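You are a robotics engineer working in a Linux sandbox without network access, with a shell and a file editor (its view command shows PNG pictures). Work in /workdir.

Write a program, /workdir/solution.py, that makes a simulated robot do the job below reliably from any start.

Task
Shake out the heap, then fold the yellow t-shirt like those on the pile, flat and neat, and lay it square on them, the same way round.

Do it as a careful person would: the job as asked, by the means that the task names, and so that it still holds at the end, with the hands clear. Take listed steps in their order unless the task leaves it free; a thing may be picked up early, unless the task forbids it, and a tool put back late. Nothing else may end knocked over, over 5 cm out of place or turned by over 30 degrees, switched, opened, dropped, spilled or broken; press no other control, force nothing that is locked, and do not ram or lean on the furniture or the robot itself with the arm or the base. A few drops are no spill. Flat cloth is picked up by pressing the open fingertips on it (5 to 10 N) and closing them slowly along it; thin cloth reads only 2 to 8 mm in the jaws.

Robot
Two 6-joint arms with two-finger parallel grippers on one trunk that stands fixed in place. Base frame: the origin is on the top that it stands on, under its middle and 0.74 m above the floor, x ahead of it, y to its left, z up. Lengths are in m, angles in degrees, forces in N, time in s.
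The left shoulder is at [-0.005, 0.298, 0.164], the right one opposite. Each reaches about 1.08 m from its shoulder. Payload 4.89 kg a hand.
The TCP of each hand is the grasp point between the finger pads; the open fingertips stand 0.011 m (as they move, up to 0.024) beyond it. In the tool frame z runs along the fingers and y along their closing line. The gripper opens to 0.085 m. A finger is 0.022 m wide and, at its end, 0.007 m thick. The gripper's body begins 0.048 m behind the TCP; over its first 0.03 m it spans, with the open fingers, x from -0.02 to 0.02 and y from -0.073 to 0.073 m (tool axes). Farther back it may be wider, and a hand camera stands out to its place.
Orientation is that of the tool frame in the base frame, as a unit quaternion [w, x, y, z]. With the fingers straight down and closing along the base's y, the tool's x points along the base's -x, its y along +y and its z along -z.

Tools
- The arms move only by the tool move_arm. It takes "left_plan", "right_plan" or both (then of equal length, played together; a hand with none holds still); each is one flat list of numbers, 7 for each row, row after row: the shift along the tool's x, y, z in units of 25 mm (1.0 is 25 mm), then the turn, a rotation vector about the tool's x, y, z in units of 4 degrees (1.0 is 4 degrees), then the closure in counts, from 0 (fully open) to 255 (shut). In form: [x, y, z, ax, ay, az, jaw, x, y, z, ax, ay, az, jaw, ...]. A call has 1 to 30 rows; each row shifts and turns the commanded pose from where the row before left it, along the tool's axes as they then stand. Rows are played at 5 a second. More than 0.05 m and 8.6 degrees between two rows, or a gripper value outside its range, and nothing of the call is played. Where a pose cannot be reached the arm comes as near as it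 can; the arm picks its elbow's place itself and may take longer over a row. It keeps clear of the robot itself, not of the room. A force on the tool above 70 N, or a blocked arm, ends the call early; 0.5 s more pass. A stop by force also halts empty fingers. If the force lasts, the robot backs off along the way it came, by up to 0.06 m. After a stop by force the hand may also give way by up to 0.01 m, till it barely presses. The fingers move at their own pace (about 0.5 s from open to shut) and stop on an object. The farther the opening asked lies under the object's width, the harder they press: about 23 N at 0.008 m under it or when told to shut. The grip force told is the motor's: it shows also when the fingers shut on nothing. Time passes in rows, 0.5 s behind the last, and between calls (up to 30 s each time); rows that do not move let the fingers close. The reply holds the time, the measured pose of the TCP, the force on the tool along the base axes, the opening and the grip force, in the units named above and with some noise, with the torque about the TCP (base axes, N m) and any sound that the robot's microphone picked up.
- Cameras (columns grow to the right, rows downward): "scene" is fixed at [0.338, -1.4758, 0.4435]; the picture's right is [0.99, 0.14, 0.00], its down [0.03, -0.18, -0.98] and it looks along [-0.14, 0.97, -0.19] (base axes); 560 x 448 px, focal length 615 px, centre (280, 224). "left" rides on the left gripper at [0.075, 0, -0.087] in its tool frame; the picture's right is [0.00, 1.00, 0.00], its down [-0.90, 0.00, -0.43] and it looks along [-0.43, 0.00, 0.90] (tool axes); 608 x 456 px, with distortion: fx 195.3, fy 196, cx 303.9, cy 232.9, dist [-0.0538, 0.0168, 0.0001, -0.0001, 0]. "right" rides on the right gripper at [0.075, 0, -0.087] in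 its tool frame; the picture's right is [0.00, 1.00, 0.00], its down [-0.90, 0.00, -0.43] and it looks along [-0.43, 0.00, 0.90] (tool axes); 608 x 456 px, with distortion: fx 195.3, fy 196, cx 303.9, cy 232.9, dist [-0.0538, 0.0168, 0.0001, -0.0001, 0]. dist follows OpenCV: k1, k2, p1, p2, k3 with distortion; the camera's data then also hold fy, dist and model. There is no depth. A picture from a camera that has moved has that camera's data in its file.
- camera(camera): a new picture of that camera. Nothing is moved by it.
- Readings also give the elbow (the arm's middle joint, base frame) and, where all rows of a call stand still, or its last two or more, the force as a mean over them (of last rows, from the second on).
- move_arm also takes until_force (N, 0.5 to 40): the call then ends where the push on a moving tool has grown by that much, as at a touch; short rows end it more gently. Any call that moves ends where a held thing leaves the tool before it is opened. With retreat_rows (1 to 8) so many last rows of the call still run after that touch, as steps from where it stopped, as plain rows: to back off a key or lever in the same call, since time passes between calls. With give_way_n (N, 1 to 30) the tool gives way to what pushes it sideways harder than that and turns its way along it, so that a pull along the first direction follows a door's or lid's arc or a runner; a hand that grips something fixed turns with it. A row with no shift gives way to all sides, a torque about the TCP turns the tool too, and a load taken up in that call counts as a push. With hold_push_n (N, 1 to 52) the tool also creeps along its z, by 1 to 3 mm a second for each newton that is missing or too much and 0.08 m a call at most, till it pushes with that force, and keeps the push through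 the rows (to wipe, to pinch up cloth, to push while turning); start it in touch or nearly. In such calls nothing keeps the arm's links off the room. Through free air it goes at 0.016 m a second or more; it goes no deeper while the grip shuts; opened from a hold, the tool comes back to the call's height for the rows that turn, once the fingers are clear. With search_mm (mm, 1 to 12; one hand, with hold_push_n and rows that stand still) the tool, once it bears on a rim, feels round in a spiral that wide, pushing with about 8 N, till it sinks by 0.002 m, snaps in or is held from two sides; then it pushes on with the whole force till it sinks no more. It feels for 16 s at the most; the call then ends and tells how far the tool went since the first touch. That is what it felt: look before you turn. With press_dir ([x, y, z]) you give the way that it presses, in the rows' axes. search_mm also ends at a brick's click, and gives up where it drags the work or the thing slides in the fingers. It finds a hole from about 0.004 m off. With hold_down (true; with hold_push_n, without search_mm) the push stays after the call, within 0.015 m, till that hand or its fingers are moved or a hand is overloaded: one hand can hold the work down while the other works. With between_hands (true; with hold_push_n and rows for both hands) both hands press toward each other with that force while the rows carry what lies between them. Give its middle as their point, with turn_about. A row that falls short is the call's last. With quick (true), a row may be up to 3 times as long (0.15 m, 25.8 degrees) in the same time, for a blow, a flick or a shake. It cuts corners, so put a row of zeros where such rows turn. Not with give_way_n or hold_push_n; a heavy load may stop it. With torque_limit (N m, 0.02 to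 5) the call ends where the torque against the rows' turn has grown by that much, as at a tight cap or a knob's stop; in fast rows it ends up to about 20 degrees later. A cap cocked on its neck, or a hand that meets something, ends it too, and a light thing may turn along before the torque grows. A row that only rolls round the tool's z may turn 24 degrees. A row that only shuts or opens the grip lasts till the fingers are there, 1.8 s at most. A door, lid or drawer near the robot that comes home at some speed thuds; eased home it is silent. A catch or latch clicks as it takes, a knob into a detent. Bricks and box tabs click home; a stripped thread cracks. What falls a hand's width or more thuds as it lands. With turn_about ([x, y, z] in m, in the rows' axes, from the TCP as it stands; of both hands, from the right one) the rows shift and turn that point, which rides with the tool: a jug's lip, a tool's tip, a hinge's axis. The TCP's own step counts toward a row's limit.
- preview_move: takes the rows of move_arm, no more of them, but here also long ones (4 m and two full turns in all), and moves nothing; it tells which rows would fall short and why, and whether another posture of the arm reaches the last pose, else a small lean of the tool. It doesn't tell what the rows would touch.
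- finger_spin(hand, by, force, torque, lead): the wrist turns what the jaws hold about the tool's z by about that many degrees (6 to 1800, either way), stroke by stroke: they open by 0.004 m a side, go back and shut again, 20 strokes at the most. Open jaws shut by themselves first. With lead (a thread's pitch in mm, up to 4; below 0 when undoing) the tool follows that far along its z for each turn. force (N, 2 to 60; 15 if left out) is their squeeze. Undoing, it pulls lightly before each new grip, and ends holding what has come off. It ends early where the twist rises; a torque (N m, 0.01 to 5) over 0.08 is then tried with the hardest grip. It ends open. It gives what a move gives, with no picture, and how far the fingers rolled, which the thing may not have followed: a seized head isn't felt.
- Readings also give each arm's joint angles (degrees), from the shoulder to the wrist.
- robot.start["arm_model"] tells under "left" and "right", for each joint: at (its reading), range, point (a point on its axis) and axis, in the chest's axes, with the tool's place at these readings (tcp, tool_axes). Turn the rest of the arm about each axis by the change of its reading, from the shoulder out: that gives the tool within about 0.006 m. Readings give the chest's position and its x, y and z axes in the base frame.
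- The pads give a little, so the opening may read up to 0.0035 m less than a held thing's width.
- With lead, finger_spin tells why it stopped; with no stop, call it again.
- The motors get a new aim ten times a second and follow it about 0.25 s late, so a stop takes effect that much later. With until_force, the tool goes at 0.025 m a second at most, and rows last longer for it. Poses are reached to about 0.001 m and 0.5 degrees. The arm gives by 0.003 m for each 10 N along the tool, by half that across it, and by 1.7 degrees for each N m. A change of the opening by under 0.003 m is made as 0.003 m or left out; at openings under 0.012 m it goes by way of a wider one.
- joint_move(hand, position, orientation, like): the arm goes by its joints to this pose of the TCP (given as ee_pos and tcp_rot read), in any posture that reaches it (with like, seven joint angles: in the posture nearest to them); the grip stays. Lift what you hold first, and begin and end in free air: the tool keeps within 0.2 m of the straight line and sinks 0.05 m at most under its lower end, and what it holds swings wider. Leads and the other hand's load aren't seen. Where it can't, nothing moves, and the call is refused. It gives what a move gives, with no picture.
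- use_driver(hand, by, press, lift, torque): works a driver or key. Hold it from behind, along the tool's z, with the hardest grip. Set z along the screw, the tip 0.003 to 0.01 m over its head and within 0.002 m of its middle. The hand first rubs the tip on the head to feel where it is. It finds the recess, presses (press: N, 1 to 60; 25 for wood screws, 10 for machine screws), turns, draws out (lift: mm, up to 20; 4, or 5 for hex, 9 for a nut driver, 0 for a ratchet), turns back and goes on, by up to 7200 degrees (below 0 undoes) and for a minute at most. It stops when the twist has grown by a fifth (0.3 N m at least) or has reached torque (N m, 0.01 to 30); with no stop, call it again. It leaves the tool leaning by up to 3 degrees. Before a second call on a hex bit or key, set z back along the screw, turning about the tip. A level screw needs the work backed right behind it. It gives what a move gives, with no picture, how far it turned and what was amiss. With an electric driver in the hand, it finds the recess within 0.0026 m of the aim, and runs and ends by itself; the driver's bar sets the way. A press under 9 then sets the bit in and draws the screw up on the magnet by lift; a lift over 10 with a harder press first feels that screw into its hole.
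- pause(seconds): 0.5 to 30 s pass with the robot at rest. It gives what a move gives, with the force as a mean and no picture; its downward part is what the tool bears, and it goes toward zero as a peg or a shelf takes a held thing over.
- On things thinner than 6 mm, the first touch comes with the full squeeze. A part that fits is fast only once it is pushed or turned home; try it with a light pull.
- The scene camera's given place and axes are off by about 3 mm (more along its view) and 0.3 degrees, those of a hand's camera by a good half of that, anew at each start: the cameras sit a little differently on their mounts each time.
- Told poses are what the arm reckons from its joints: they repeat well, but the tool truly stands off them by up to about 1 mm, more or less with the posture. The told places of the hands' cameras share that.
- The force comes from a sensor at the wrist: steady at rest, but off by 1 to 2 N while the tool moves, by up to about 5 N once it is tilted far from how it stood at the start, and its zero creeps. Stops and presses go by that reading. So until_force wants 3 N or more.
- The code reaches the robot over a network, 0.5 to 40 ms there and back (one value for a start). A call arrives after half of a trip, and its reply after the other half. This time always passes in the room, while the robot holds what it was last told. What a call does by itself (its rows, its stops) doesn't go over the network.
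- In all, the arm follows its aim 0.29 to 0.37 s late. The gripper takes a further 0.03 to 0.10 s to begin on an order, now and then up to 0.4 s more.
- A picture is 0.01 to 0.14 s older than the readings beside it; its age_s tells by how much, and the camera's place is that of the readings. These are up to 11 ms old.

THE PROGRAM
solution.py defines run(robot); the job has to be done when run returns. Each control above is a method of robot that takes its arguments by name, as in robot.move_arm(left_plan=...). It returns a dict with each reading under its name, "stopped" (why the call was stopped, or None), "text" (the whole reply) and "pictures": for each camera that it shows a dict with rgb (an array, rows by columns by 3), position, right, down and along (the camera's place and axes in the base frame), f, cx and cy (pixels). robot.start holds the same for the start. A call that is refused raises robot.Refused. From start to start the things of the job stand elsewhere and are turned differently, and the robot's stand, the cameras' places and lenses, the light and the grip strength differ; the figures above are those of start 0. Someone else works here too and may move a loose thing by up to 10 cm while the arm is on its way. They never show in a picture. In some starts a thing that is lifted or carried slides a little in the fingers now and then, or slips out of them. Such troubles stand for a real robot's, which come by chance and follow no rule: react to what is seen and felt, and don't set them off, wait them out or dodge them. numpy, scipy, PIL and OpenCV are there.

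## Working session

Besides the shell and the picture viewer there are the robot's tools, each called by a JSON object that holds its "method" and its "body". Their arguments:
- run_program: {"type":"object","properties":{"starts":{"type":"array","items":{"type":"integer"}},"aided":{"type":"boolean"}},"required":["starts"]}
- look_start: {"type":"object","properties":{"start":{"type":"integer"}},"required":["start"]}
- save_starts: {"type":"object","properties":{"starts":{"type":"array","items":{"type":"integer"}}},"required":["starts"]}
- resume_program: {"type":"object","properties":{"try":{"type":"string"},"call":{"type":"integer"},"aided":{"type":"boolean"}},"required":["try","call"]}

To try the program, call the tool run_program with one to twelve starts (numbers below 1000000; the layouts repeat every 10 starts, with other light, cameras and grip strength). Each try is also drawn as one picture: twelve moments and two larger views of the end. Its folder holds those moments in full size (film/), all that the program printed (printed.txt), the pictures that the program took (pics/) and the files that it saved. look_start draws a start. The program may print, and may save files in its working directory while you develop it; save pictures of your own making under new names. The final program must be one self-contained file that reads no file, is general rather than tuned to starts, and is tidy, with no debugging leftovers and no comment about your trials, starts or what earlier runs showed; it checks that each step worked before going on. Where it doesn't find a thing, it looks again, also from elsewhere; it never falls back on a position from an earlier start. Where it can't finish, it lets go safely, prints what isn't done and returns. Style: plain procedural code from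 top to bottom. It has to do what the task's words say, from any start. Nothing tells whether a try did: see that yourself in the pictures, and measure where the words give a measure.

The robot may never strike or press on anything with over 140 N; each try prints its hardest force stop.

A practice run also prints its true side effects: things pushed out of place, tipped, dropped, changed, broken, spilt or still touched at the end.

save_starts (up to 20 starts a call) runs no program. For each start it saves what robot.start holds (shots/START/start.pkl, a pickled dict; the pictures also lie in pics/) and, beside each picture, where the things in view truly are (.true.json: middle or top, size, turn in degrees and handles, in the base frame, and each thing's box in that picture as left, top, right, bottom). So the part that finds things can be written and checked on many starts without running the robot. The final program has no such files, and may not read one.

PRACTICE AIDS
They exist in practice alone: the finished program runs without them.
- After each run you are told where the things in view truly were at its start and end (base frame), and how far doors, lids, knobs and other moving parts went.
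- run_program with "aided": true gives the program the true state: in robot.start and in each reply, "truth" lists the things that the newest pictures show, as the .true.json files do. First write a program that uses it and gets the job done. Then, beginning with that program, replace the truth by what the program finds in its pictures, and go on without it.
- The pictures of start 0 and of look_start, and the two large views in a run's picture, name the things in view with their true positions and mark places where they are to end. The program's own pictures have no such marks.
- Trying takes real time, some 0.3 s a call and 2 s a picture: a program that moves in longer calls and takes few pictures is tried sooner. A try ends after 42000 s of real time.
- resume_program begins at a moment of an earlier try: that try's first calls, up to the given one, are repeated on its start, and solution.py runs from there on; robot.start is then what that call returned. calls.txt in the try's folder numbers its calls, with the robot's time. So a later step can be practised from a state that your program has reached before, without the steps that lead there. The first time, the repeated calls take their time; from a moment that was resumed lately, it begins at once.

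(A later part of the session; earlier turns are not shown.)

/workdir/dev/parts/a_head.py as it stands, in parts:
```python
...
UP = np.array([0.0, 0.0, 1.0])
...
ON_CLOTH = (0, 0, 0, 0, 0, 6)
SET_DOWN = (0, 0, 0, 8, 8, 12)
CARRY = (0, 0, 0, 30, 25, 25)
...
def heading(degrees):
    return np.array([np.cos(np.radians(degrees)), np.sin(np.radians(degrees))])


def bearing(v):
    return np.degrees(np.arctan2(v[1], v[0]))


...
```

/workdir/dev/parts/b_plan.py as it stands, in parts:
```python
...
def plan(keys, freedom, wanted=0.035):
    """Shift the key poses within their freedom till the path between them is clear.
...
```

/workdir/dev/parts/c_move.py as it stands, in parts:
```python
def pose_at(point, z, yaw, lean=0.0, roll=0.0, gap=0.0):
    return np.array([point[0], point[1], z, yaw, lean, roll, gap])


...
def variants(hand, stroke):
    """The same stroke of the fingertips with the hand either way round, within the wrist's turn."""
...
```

View /tmp/a.png

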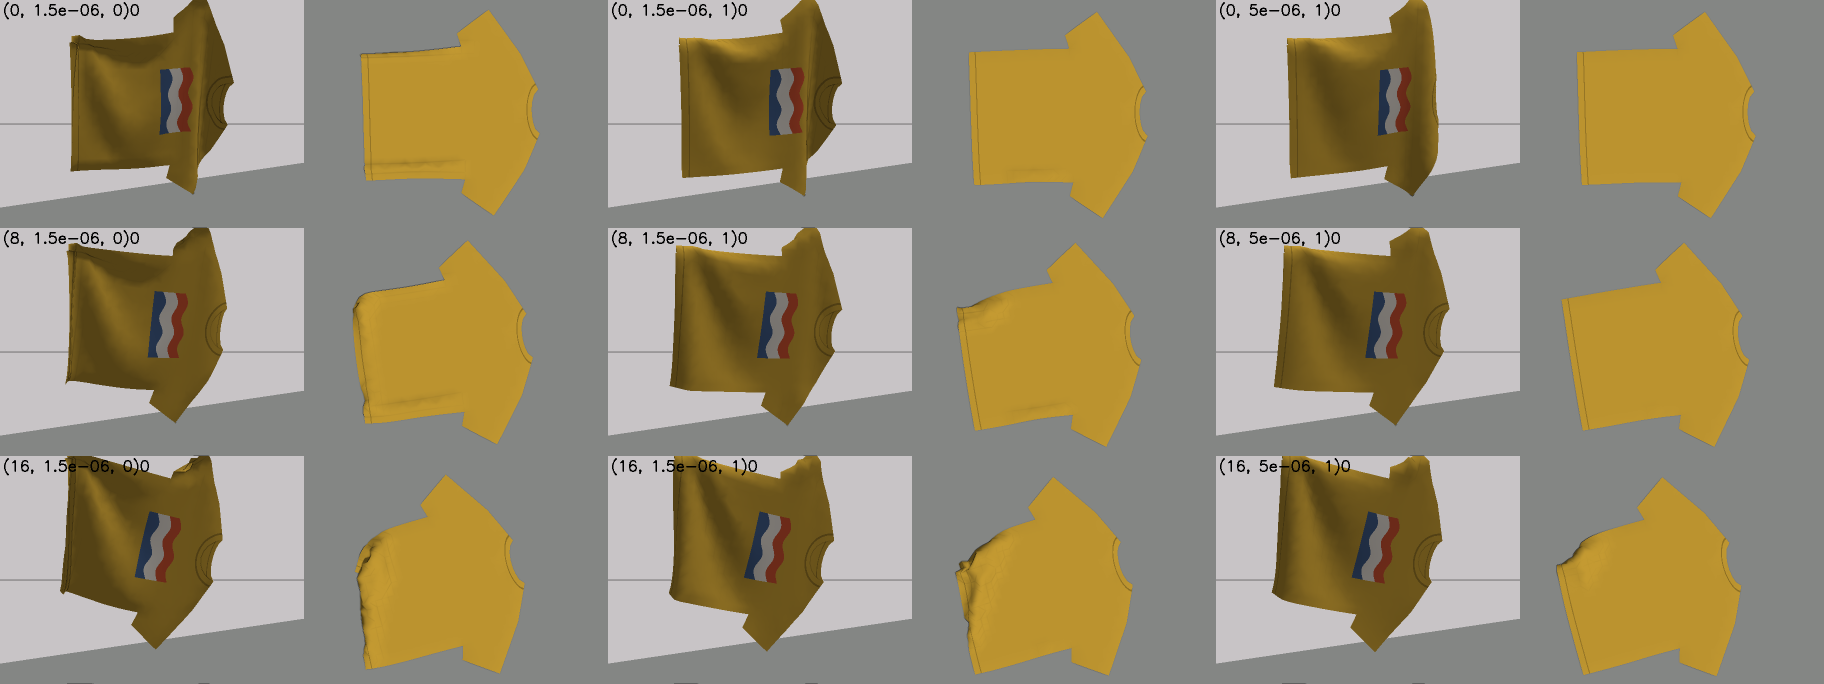

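```bash
cd /workdir/dev; cat > geo3.py <<'EOF'
import os; os.environ['OPENBLAS_NUM_THREADS']='1'
exec(open('parts/a_head.py').read()+open('parts/b_plan.py').read()+open('parts/c_move.py').read())
from multiprocessing import Pool
np.set_printoptions(precision=3,suppress=True,linewidth=200)
def two(paths,d,lean,free,orders=((0,1),(1,0))):
    out=[]
    for order in orders:
        V=[variants(h,[pose_at(p,p[2],bearing(d)-90,-l,0,0.035) for p,l in zip(paths[order[h]],lean)]) for h in(0,1)]
        out+=[plan(np.stack(s,1),[[a,a] for a in free])+(order,) for s in itertools.product(*V)]
    return min(out,key=lambda o:o[2])
T=np.linspace(0,1,5)
def arc(a,b,k): return a+(b-a)*((1-np.cos(np.pi*T))/2)[:,None]+UP*(k*np.linalg.norm(b-a)/2*np.sin(np.pi*T)+0.015*T)[:,None]
POLY=np.array([(s*u,v) for u,v in[(0.052,0),(0.135,0.038),(0.19,0.075),(0.243,0.11),(0.19,0.187),(0.157,0.25),(0.157,0.33),(0.157,0.415),(0.07,0.415),(0,0.415)] for s in(1,-1)])
def score(a):
    side,de,x,y=a; c=np.array([x,y,0]); B=np.r_[heading(de),0]; A=np.r_[heading(de+90*side),0]; W=lambda u,v:c+A*(0.21-v)+B*u
    P=np.array([W(*p) for p in POLY])
    if P[:,0].max()>0.665 or P[:,1].min()<-0.45 or ((P[:,0]<0.28)&(P[:,1]>0.05)).any() or np.hypot(P[:,0]-0.06,P[:,1]+0.42).min()<0.14 or P[:,0].min()<0.11: return None
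    nat=((0,1),) if side>0 else ((1,0),)
    L=35*np.clip(2*T-1,0,1); F=[ON_CLOTH,CARRY,CARRY,CARRY,SET_DOWN]; r=[]
    r.append(two([np.array([W(u+du,v)+UP*(z+k*h) for du,z,k in((-0.5,0.47,1),(-0.35,0.37,0.9),(-0.21,0.25,0.7),(-0.07,0.1,0.3),(0,0.012,0))]) for u,v,h in((0.22,0.113,0),(0.135,0.4,-0.086))],B,[0,0,10,15,15.],[CARRY]*4+[SET_DOWN],nat))
    for s in(1,-1): r.append(two([arc(W(s*0.238,0.113),W(-s*0.035,0.113),0.8),arc(W(s*0.152,0.4),W(s*0.05,0.4),0.8)],-s*B,L,F,nat))
    r.append(two([arc(W(s*0.07,0.02),W(s*0.07,0.4),0.7) for s in(1,-1)],-A,L,F))
    return a,r
if __name__=='__main__':
    G=[(s,de,x,y) for s in(1,-1) for de in(-60,-45,-30,-15,0,15,30,45,60) for x in (0.37,0.41,0.45) for y in (-0.2,-0.15,-0.1,-0.05,0.0)]
    R=[r for r in Pool(2).map(score,G,1) if r]
    for k in sorted({r[0][:2] for r in R}):
        for b in sorted([r for r in R if r[0][:2]==k],key=lambda r:sum(o[2] for o in r[1]))[:2]:
            print(b[0],'theta',(k[1]+90*k[0])%360,' | '.join('%.3f c%.0f o%d r%s'%(o[1],o[2],o[3][0],o[0][0,:,5].round()) for o in b[1]))
EOF
time timeout 560 python geo3.py
```

```text
(-1, -60, 0.37, -0.15) theta 210 0.035 c0 o1 r[-4.  0.] | 0.045 c0 o1 r[0. 0.] | 0.037 c0 o1 r[0. 0.] | 0.030 c43 o1 r[-17. -26.]
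(-1, -45, 0.37, -0.1) theta 225 0.035 c0 o1 r[-3.  0.] | 0.054 c0 o1 r[0. 0.] | 0.033 c2 o1 r[0. 7.] | 0.034 c3 o1 r[-7. -2.]
(-1, -45, 0.37, -0.15) theta 225 0.035 c0 o1 r[-3.  0.] | 0.054 c0 o1 r[0. 0.] | 0.048 c0 o1 r[0. 0.] | 0.023 c73 o0 r[ -8. -24.]
(-1, -30, 0.41, -0.05) theta 240 0.035 c1 o1 r[-9.  0.] | 0.031 c4 o1 r[-10.   0.] | 0.060 c0 o1 r[0. 0.] | 0.035 c4 o1 r[-8. -5.]
(-1, -30, 0.41, -0.1) theta 240 0.035 c1 o1 r[-8.  0.] | 0.031 c4 o1 r[-10.   0.] | 0.063 c0 o1 r[0. 0.] | 0.035 c5 o1 r[-9. -7.]
(-1, -15, 0.41, -0.05) theta 255 0.035 c1 o1 r[-3. -3.] | 0.042 c0 o1 r[0. 0.] | 0.054 c0 o1 r[0. 0.] | 0.035 c4 o1 r[-9. -9.]
(-1, -15, 0.41, -0.1) theta 255 0.035 c1 o1 r[-3. -3.] | 0.042 c0 o1 r[0. 0.] | 0.063 c0 o1 r[0. 0.] | 0.034 c5 o1 r[-10.   8.]
(-1, 0, 0.41, -0.2) theta 270 0.033 c7 o1 r[0. 9.] | 0.008 c85 o1 r[0. 3.] | 0.033 c18 o1 r[ -1. -24.] | 0.034 c10 o1 r[-8. 12.]
(-1, 15, 0.37, -0.15) theta 285 0.033 c2 o1 r[  8. -17.] | 0.034 c4 o1 r[ 0. -5.] | 0.031 c37 o1 r[  0. -32.] | 0.035 c1 o0 r[-1. -1.]
(-1, 30, 0.37, -0.15) theta 300 0.035 c1 o1 r[  3. -14.] | 0.035 c3 o1 r[ 0. -0.] | -0.017 c506 o1 r[ 0. -5.] | 0.035 c0 o0 r[-0. -0.]
(-1, 30, 0.37, -0.2) theta 300 0.004 c346 o1 r[-2. 23.] | 0.035 c4 o1 r[0. 1.] | -0.041 c1367 o1 r[-4. 16.] | 0.035 c0 o0 r[-0. -0.]
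(-1, 45, 0.41, -0.1) theta 315 0.034 c1 o1 r[ -0. -14.] | 0.032 c6 o1 r[ -1. -12.] | 0.037 c0 o1 r[0. 0.] | 0.036 c0 o0 r[0. 0.]
(-1, 45, 0.37, -0.15) theta 315 0.034 c1 o1 r[ -2. -22.] | 0.035 c0 o1 r[0. 1.] | 0.033 c5 o1 r[ 0. 13.] | 0.035 c0 o0 r[-0.  0.]
(-1, 60, 0.41, -0.15) theta 330 0.033 c6 o1 r[-5. 15.] | 0.054 c0 o1 r[0. 0.] | 0.022 c57 o1 r[-31.   5.] | 0.043 c0 o0 r[0. 0.]
(1, -60, 0.41, -0.05) theta 30 0.035 c0 o0 r[-5.  0.] | 0.040 c0 o0 r[0. 0.] | 0.048 c0 o0 r[0. 0.] | 0.030 c18 o1 r[-1.  2.]
(1, -60, 0.41, -0.1) theta 30 0.035 c1 o0 r[-4.  0.] | 0.035 c0 o0 r[-1.  0.] | 0.048 c0 o0 r[0. 0.] | 0.034 c20 o1 r[-2. -6.]
(1, -45, 0.41, -0.05) theta 45 0.035 c2 o0 r[-9.  0.] | 0.032 c6 o0 r[-12.  -0.] | 0.044 c0 o0 r[0. 0.] | 0.032 c13 o1 r[ 0. -1.]
(1, -45, 0.41, -0.15) theta 45 0.035 c3 o0 r[-10.   0.] | 0.031 c6 o0 r[-12.   0.] | 0.035 c0 o0 r[-0.  0.] | 0.008 c364 o0 r[16. -4.]
(1, -15, 0.37, -0.15) theta 75 0.035 c1 o0 r[3. 3.] | 0.033 c4 o0 r[3. 3.] | 0.034 c11 o0 r[-1. 20.] | 0.033 c33 o1 r[-6. 12.]
(1, 0, 0.41, -0.15) theta 90 0.033 c7 o0 r[ -0. -20.] | 0.008 c81 o0 r[-0. -1.] | 0.033 c15 o0 r[-1. 21.] | 0.034 c12 o1 r[-9.  9.]
(1, 0, 0.41, -0.2) theta 90 0.032 c20 o0 r[-0. 16.] | 0.008 c82 o0 r[-0. -1.] | 0.028 c63 o0 r[ -1. -36.] | 0.032 c25 o0 r[-6. -8.]
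(1, 15, 0.41, -0.1) theta 105 0.035 c3 o0 r[ -3. -28.] | 0.042 c0 o0 r[0. 0.] | 0.043 c0 o0 r[0. 0.] | 0.034 c8 o1 r[-10.   8.]
(1, 15, 0.41, -0.15) theta 105 0.033 c5 o0 r[  2. -15.] | 0.038 c0 o0 r[0. 0.] | 0.034 c0 o0 r[0. 3.] | 0.034 c14 o0 r[-2. -7.]
(1, 30, 0.41, -0.15) theta 120 0.035 c4 o0 r[3. 1.] | 0.031 c4 o0 r[  0. -10.] | 0.032 c15 o0 r[-21.  -5.] | 0.034 c14 o0 r[-1. -1.]
(1, 45, 0.37, -0.15) theta 135 0.035 c1 o0 r[-2.  1.] | 0.035 c2 o0 r[-2.  0.] | -0.025 c720 o0 r[-33.  18.] | 0.034 c7 o0 r[-0.  0.]
(1, 60, 0.37, -0.15) theta 150 0.035 c6 o0 r[ 6. -1.] | 0.035 c3 o0 r[2. 0.] | 0.031 c84 o0 r[-35.  15.] | 0.034 c7 o0 r[ 2. -1.]
real	1m41.954s
user	2m53.437s
sys	0m13.448s
```

```bash
cd /workdir/dev; ls -la . parts; cat parts/a_head.py
```

```text
.:
total 172
drwxr-xr-x 3 agent agent  4096 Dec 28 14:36 .
drwxr-xr-x 7 agent agent  4096 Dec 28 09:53 ..
-rw-r--r-- 1 agent agent  2467 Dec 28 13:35 arm.py
-rw-r--r-- 1 agent agent  3214 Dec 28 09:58 base.py
-rw-r--r-- 1 agent agent 17384 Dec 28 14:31 cloth.py
-rw-r--r-- 1 agent agent   586 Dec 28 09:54 e1.py
-rw-r--r-- 1 agent agent   992 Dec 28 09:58 e2.py
-rw-r--r-- 1 agent agent  5936 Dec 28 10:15 e3.py
-rw-r--r-- 1 agent agent   515 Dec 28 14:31 ex.py
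-rw-r--r-- 1 agent agent  1022 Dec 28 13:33 exp.py
-rw-r--r-- 1 agent agent  3158 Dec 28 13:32 f1.py
-rw-r--r-- 1 agent agent  2200 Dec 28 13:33 f2.py
-rw-r--r-- 1 agent agent  1130 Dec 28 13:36 f3.py
-rw-r--r-- 1 agent agent  1091 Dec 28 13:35 f4.py
-rw-r--r-- 1 agent agent   514 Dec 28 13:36 f5.py
-rw-r--r-- 1 agent agent  1062 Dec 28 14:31 g1.py
-rw-r--r-- 1 agent agent  1307 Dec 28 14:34 g2.py
-rw-r--r-- 1 agent agent  2723 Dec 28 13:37 geo.py
-rw-r--r-- 1 agent agent  2422 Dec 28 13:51 geo2.py
-rw-r--r-- 1 agent agent  2320 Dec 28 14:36 geo3.py
-rw-r--r-- 1 agent agent  9389 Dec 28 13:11 jit.py
-rw-r--r-- 1 agent agent  1383 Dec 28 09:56 kin.py
-rw-r--r-- 1 agent agent  5992 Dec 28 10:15 lib1.py
-rw-r--r-- 1 agent agent 14640 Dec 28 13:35 mock.py
-rw-r--r-- 1 agent agent  2883 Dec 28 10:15 mock0.py
-rw-r--r-- 1 agent agent   529 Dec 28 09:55 mont.py
drwxr-xr-x 2 agent agent  4096 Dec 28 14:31 parts
-rw-r--r-- 1 agent agent  5952 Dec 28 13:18 rend.py
-rw-r--r-- 1 agent agent   431 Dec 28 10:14 seg.py
-rw-r--r-- 1 agent agent   835 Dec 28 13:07 sheet1.py
-rw-r--r-- 1 agent agent  1953 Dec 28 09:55 vis.py

parts:
total 28
drwxr-xr-x 2 agent agent 4096 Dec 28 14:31 .
drwxr-xr-x 3 agent agent 4096 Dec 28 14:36 ..
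-rw-r--r-- 1 agent agent 1649 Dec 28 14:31 a_head.py
-rw-r--r-- 1 agent agent 5773 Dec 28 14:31 b_plan.py
-rw-r--r-- 1 agent agent 7633 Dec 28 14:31 c_move.py
"""Shake out a heaped t-shirt, fold it like those on the pile and lay it on them."""
import itertools
import time

import cv2
import numpy as np
from scipy import ndimage, optimize
from scipy.spatial.transform import Rotation

# Hand 0 is the left one, hand 1 the right one.  A pose is [x, y, z, yaw, lean, roll, gap]:
# the point between the fingertips, the turn about the vertical, the tilt along the closing
# line, the tilt about the closing line and the opening.
HANDS = ("left", "right")
SIDE = (1.0, -1.0)
UP = np.array([0.0, 0.0, 1.0])
FINGERS_DOWN = np.diag([-1.0, 1.0, -1.0])
WALL_X = 0.70

# The arms and the camera mast as capsules.
LINK_RADII = np.array([0.068, 0.062, 0.055, 0.06, 0.042, 0.043, 0.043, 0.043, 0.02, 0.02])
MAST = np.array([[[-0.01, -0.02, 0.1], [-0.19, -0.02, 0.9]],
                 [[0.0, 0.01, 0.0], [0.0, 0.01, 0.03]],
                 [[-0.07, 0.0, 0.115], [0.015, 0.0, 0.115]]])
MAST_RADII = np.array([0.016, 0.042, 0.035])

# How far the planner may shift each number of a pose.
FIXED = (0, 0, 0, 0, 0, 0)
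ON_CLOTH = (0, 0, 0, 0, 0, 6)
SET_DOWN = (0, 0, 0, 8, 8, 12)
CARRY = (0, 0, 0, 30, 25, 25)
LOOSE = (0.02, 0.02, 0.01, 30, 25, 25)
FREE = (0.08, 0.08, 0.05, 40, 25, 25)

state = {}


def unit(v):
    return v / (np.linalg.norm(v, axis=-1, keepdims=True) + 1e-12)


def dot(a, b):
    return np.einsum("...i,...i", a, b)


def heading(degrees):
    return np.array([np.cos(np.radians(degrees)), np.sin(np.radians(degrees))])


def bearing(v):
    return np.degrees(np.arctan2(v[1], v[0]))


def wrap(degrees):
    return (degrees + 180) % 360 - 180


class Trouble(Exception):
    """A step did not work."""
```

```bash
cd /workdir/dev; cat parts/b_plan.py parts/c_move.py
```

```text
# ---------------------------------------------------------------- planning

def finger_reach(gap):
    """How far the fingertips stand beyond the TCP at this opening."""
    return np.sqrt(0.0568 ** 2 - (gap / 2 - 0.0054) ** 2) - 0.0325


def tool_frame(poses):
    """TCP positions and rotation matrices of poses."""
    angles = poses[..., [3, 5, 4]].reshape(-1, 3)
    turn = Rotation.from_euler("ZYX", angles, degrees=True).as_matrix() @ FINGERS_DOWN
    turn = turn.reshape(poses.shape[:-1] + (3, 3))
    return poses[..., :3] - turn[..., 2] * finger_reach(poses[..., 6:]), turn


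def arm_links(hand, poses):
    """The ends of an arm's links, and how far it is from the limits of its joints."""
    tcp, turn = tool_frame(poses)
    x, y, z = turn[..., 0], turn[..., 1], turn[..., 2]
    base = np.array([0.06, 0.42 * SIDE[hand], 0.164]) + 0 * tcp
    wrist = tcp - 0.242 * z
    out = wrist - base
    radius = np.hypot(out[..., 0], out[..., 1])
    pan = np.arctan2(out[..., 1], out[..., 0]) + SIDE[hand] * np.arcsin(np.minimum(0.134 / radius, 1))
    inward = SIDE[hand] * np.stack([np.sin(pan), -np.cos(pan), 0 * pan], -1)
    crossed = SIDE[hand] * np.cross(inward, z)
    back = -unit(crossed)
    knuckle = wrist + 0.1 * back
    forearm_end = knuckle - 0.134 * inward
    span = np.linalg.norm(forearm_end - base, axis=-1, keepdims=True)
    way = (forearm_end - base) / span
    along = (0.425 ** 2 - 0.392 ** 2 + span ** 2) / (2 * span)
    rise = np.sqrt(np.maximum(0.425 ** 2 - along ** 2, 0))
    elbow = base + way * along + rise * SIDE[hand] * np.cross(inward, way)
    spread = (0.02 + 0.4 * poses[..., 6:]) * y
    links = [(base * [1, 1, 0], base), (base, base + 0.148 * inward),
             (base + 0.138 * inward, elbow + 0.138 * inward), (elbow + 0.148 * inward, elbow),
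             (elbow, forearm_end), (forearm_end - 0.01 * inward, knuckle), (knuckle, wrist),
             (wrist - 0.01 * z, tcp - 0.115 * z), (tcp + 0.075 * x - 0.095 * z, tcp + 0.05 * x - 0.12 * z),
             (tcp - 0.06 * z + spread, tcp - 0.06 * z - spread)]
    spin = np.degrees(np.arctan2(dot(np.cross(back, x), z), dot(back, x)))
    limits = [0.825 - span[..., 0], span[..., 0] - 0.125, radius - 0.135,
              0.3 * (np.linalg.norm(crossed, axis=-1) - 0.2), 0.003 * (175 - np.abs(spin))]
    return np.stack([np.stack(link, -2) for link in links], -3), limits


def capsule_gaps(first, first_radii, second, second_radii):
    """For each capsule of the first set, the room between it and the second set."""
    u = first[..., :, None, 1, :] - first[..., :, None, 0, :]
    v = second[..., None, :, 1, :] - second[..., None, :, 0, :]
    w = first[..., :, None, 0, :] - second[..., None, :, 0, :]
    uu, uv, vv, uw, vw = dot(u, u), dot(u, v), dot(v, v), dot(u, w), dot(v, w)
    s = np.clip((uv * vw - vv * uw) / (uu * vv - uv * uv + 1e-12), 0, 1)
    t = np.clip((uv * s + vw) / vv, 0, 1)
    s = np.clip((uv * t - uw) / uu, 0, 1)
    between = w + u * s[..., None] - v * t[..., None]
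    return (np.sqrt(dot(between, between)) - second_radii).min(-1) - first_radii


def clearances(poses):
    """Room left, in metres, to everything that limits a pair of poses."""
    arms, room = [], []
    for hand in (0, 1):
        links, limits = arm_links(hand, poses[..., hand, :])
        arms.append(links[..., 1:, :, :])
        room += limits
        room.append(capsule_gaps(links[..., 2:, :, :], LINK_RADII[2:], MAST, MAST_RADII).min(-1))
        room.append(capsule_gaps(links[..., 6:, :, :], LINK_RADII[6:], links[..., :3, :, :], LINK_RADII[:3]).min(-1))
        room.append((WALL_X + 0.01 - links[..., 0].max(-1) - LINK_RADII).min(-1))
        room.append((links[..., 2:, :, 2].min(-1) - LINK_RADII[2:]).min(-1) + 0.02)
    between = capsule_gaps(arms[0], LINK_RADII[1:], arms[1], LINK_RADII[1:]) - 0.01
    return np.concatenate([np.stack(room, -1), between], -1)


def plan(keys, freedom, wanted=0.035):
    """Shift the key poses within their freedom till the path between them is clear.

    Returns the new keys, the least clearance and the cost.
    """
    keys, freedom = np.array(keys, float), np.array(freedom, float)
    size = np.abs(np.diff(keys, axis=0))[..., :6] / [0.06, 0.06, 0.06, 20, 12, 12]
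    places = np.concatenate([[0]] + [i + np.linspace(0, 1, int(s.max()) + 2)[1:] for i, s in enumerate(size)])
    blend = np.maximum(1 - np.abs(places[:, None] - np.arange(len(keys))), 0)
    nudge = np.tile([0.001, 0.001, 0.001, 0.3, 0.3, 0.3], 2)
    probes = np.pad(np.vstack([np.zeros(12), np.diag(nudge)]).reshape(13, 1, 2, 6), [(0, 0)] * 3 + [(0, 1)])
    index = np.arange(len(keys))
    smooth = np.linalg.cholesky(0.8 ** np.abs(index[:, None] - index))
    basis = np.einsum("kc,kj->kjc", freedom.reshape(-1, 12), smooth)
    weights = np.zeros((len(keys), 12))
    best = None
    for _ in range(14):
        shifted = keys.copy()
        shifted[..., :6] += np.einsum("kjc,jc->kc", basis, weights).reshape(-1, 2, 6)
        room = clearances(np.einsum("sk,khc->shc", blend, shifted) + probes)
        lack = np.maximum(wanted - room[0], 0) / 0.003
        cost = (lack ** 2).sum() + (weights ** 2).sum()
        if best is None or cost < best[2]:
            best = shifted, room[0].min(), cost
        if not lack.any():
            break
        sample, item = np.nonzero(lack)
        slope = (room[1:, sample, item] - room[0, sample, item]).T / nudge / 0.003
        jacobian = np.einsum("mc,mk,kjc->mjc", slope, blend[sample], basis, optimize=True).reshape(len(sample), -1)
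        normal = jacobian.T @ jacobian + 4 * np.eye(weights.size)
        step = np.linalg.solve(normal, jacobian.T @ lack[sample, item] - weights.ravel())
        weights += step.reshape(-1, 12) * min(1, 0.8 / np.abs(step).max())
    return best


def pose_at(point, z, yaw, lean=0.0, roll=0.0, gap=0.0):
    return np.array([point[0], point[1], z, yaw, lean, roll, gap])


def parked(hand):
    return pose_at((0.42, 0.52 * SIDE[hand]), 0.28, -45 * SIDE[hand], gap=0.04)


def variants(hand, stroke):
    """The same stroke of the fingertips with the hand either way round, within the wrist's turn."""
    found = []
    for sign in (1, -1):
        poses = np.array(stroke)
        poses[:, 3] += 90 * (1 - sign)
        poses[:, 4:6] *= sign
        middle = (poses[:, 3].max() + poses[:, 3].min()) / 2 + 45 * SIDE[hand]
        poses[:, 3] += wrap(middle) - middle
        found.append(poses)
    return found


def choose(options, freedom):
    """Plan each option, a {hand: stroke}, and return the best one with its key poses.

    A hand without a stroke keeps out of the way, or stays where it is if it holds the shirt.
    """
    best = None
    for option in options:
        strokes, allowed = [], []
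        for hand in (0, 1):
            if hand in option:
                strokes.append(variants(hand, option[hand]))
                allowed.append(freedom)
            elif state["holding"][hand]:
                strokes.append([[state["poses"][hand]] * len(freedom)])
                allowed.append([CARRY] * len(freedom))
            else:
                strokes.append([[parked(hand)] * len(freedom)])
                allowed.append([FREE] * len(freedom))
        for left, right in itertools.product(*strokes):
            keys, room, cost = plan(np.stack([left, right], 1), np.stack(allowed, 1))
            if best is None or cost < best[0]:
                best = cost, room, option, keys
    if best[1] < 0.008:
        raise Trouble("the hands cannot get there")
    return best[2], best[3]


# ---------------------------------------------------------------- moving

def take_readings(reply):
    state["reply"] = reply
    for hand, name in enumerate(HANDS):
        w, x, y, z = reply[name + "_tcp_rot"]
        turn = Rotation.from_quat([x, y, z, w]).as_matrix()
        yaw, roll, lean = Rotation.from_matrix(turn @ FINGERS_DOWN).as_euler("ZYX", degrees=True)
        pose = state["poses"][hand]
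        pose[:3] = np.array(reply[name + "_ee_pos"]) + turn[:, 2] * finger_reach(pose[6])
        pose[3:6] = pose[3] + wrap(yaw - pose[3]), lean, roll


def play(rows, hands, **options):
    """One call of move_arm through these poses."""
    limit = 3 if options.get("quick") else 1
    plans = {}
    for hand in hands:
        place, turn = tool_frame(state["poses"][hand])
        numbers = []
        for goal, goal_turn, gap in zip(*tool_frame(rows[:, hand]), rows[:, hand, 6]):
            shift = turn.T @ (goal - place)
            spin = Rotation.from_matrix(turn.T @ goal_turn).as_rotvec(degrees=True)
            shift *= min(1, 0.0498 * limit / (np.linalg.norm(shift) + 1e-9))
            spin *= min(1, 8.55 * limit / (np.linalg.norm(spin) + 1e-9))
            numbers += [*(shift / 0.025).tolist(), *(spin / 4).tolist(), int(round(255 * (1 - gap / 0.085)))]
            place, turn = place + turn @ shift, turn @ Rotation.from_rotvec(spin, degrees=True).as_matrix()
        plans[HANDS[hand] + "_plan"] = numbers
        state["poses"][hand, 6] = rows[-1, hand, 6]
    take_readings(state["robot"].move_arm(**plans, **options))
    return state["reply"]["stopped"]


def follow(keys, step=0.047, hands=(0, 1), **options):
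    """Move through the key poses, at most one step (m) a row.  Tells whether a touch ended it."""
    limit = 3 if options.get("quick") else 1
    hands, rows, last = list(hands), [], state["poses"]
    for key, length in zip(keys, np.broadcast_to(step, len(keys))):
        places, turns = tool_frame(last + (key - last) * np.linspace(0, 1, 9)[:, None, None])
        way = np.linalg.norm(np.diff(places, axis=0), axis=-1)[:, hands].max()
        cosine = ((turns[1:] * turns[:-1]).sum((-1, -2))[:, hands].min() - 1) / 2
        count = max(1, int(np.ceil(8 * max(way / length, np.degrees(np.arccos(min(cosine, 1))) / (8.3 * limit)))))
        for i in range(1, count + 1):
            rows.append(last + (key - last) * i / count)
            rows[-1][:, 6] = key[:, 6]
        last = key
    for part in np.array_split(np.array(rows), (len(rows) + 29) // 30):
        stopped = play(part, hands, **options)
        for hand in (0, 1):
            if state["holding"][hand] and part[-1, hand, 6] == 0 and not has_cloth(hand):
                raise Trouble("the shirt slipped out of the %s hand" % HANDS[hand])
        if stopped and "until_force" in options:
            return True
        if stopped:
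            raise Trouble(stopped)
    return False


def has_cloth(hand):
    return state["reply"][HANDS[hand] + "_opening"] > 0.0008


def travel(goal):
    """Go to a pair of poses through free air, round the other arm if need be."""
    start = state["poses"].copy()
    freedom = [[FIXED] * 2] + [[CARRY if held else FREE for held in state["holding"]]] * 2 + [[FIXED] * 2]
    best = None
    for detour in ((), (0,), (1,), (0, 1)):
        keys = start + (goal - start) * np.array([0, 0.3, 0.7, 1])[:, None, None]
        keys[1:, :, 6] = goal[:, 6]
        for hand in (0, 1):
            if not state["holding"][hand]:
                keys[1:3, hand, 2] = np.maximum(keys[1:3, hand, 2], 0.14)
                if hand in detour:
                    keys[1:3, hand, :3] = (keys[1:3, hand, :3] + parked(hand)[:3]) / 2
        result = plan(keys, freedom)
        if best is None or result[1] > best[1]:
            best = result
        if best[1] > 0.02:
            break
    if best[1] < 0.003:
        raise Trouble("there is no clear way for the arms")
    follow(best[0][1:])
    if np.abs(state["poses"] - goal)[:, :3].max() > 0.008:
        follow([goal])
    if np.abs(state["poses"] - goal)[:, :3].max() > 0.015:
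        raise Trouble("a hand did not get to its place")


def pinch(key, hands, thick=False):
    """Press the open fingertips on the cloth at this pose and shut them along it."""
    key = key.copy()
    key[hands, 2] += 0.011 * np.abs(np.sin(np.radians(key[hands, 5])))
    above, shut = key.copy(), key.copy()
    above[hands, 2] += 0.035 if thick else 0.012
    shut[hands, 2] += 0.001
    shut[hands, 6] = 0
    if thick:
        follow([above])
        key[hands, 2] -= 0.004
        follow([key], hands=hands, until_force=5)
        shut[hands, :6] = state["poses"][hands, :6]
        play(np.array([state["poses"], shut, shut]), hands, hold_push_n=7)
    else:
        follow([above, key], step=(0.047, 0.007))
        play(shut[None], hands)
    for hand in hands:
        state["holding"][hand] = True
    if not all(has_cloth(hand) for hand in hands):
        raise Trouble("the fingers took no cloth")


def let_go(hands, gap=0.03):
    """Open a little and draw the fingers back along themselves."""
    hands = list(hands)
    opened = state["poses"].copy()
    opened[hands, 6] = gap
    away, clear = opened.copy(), opened.copy()
    back = -tool_frame(opened)[1][hands, :, 2]
    away[hands, :3] += 0.04 * back
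    clear[hands, :3] += 0.045 * back + 0.05 * UP
    for hand in hands:
        state["holding"][hand] = False
    follow([opened, away, clear], step=0.025, hands=hands)


def shake(hands):
    top = state["poses"].copy()
    low = top.copy()
    low[hands, 2] -= 0.07
    follow([low, top] * 2, step=0.1, hands=hands, quick=True)


def begin(robot):
    state.update(robot=robot, holding=[False, False], poses=np.zeros((2, 7)))
    state["poses"][:, 6] = [min(robot.start[name + "_opening"], 0.085) for name in HANDS]
    take_readings(robot.start)
```

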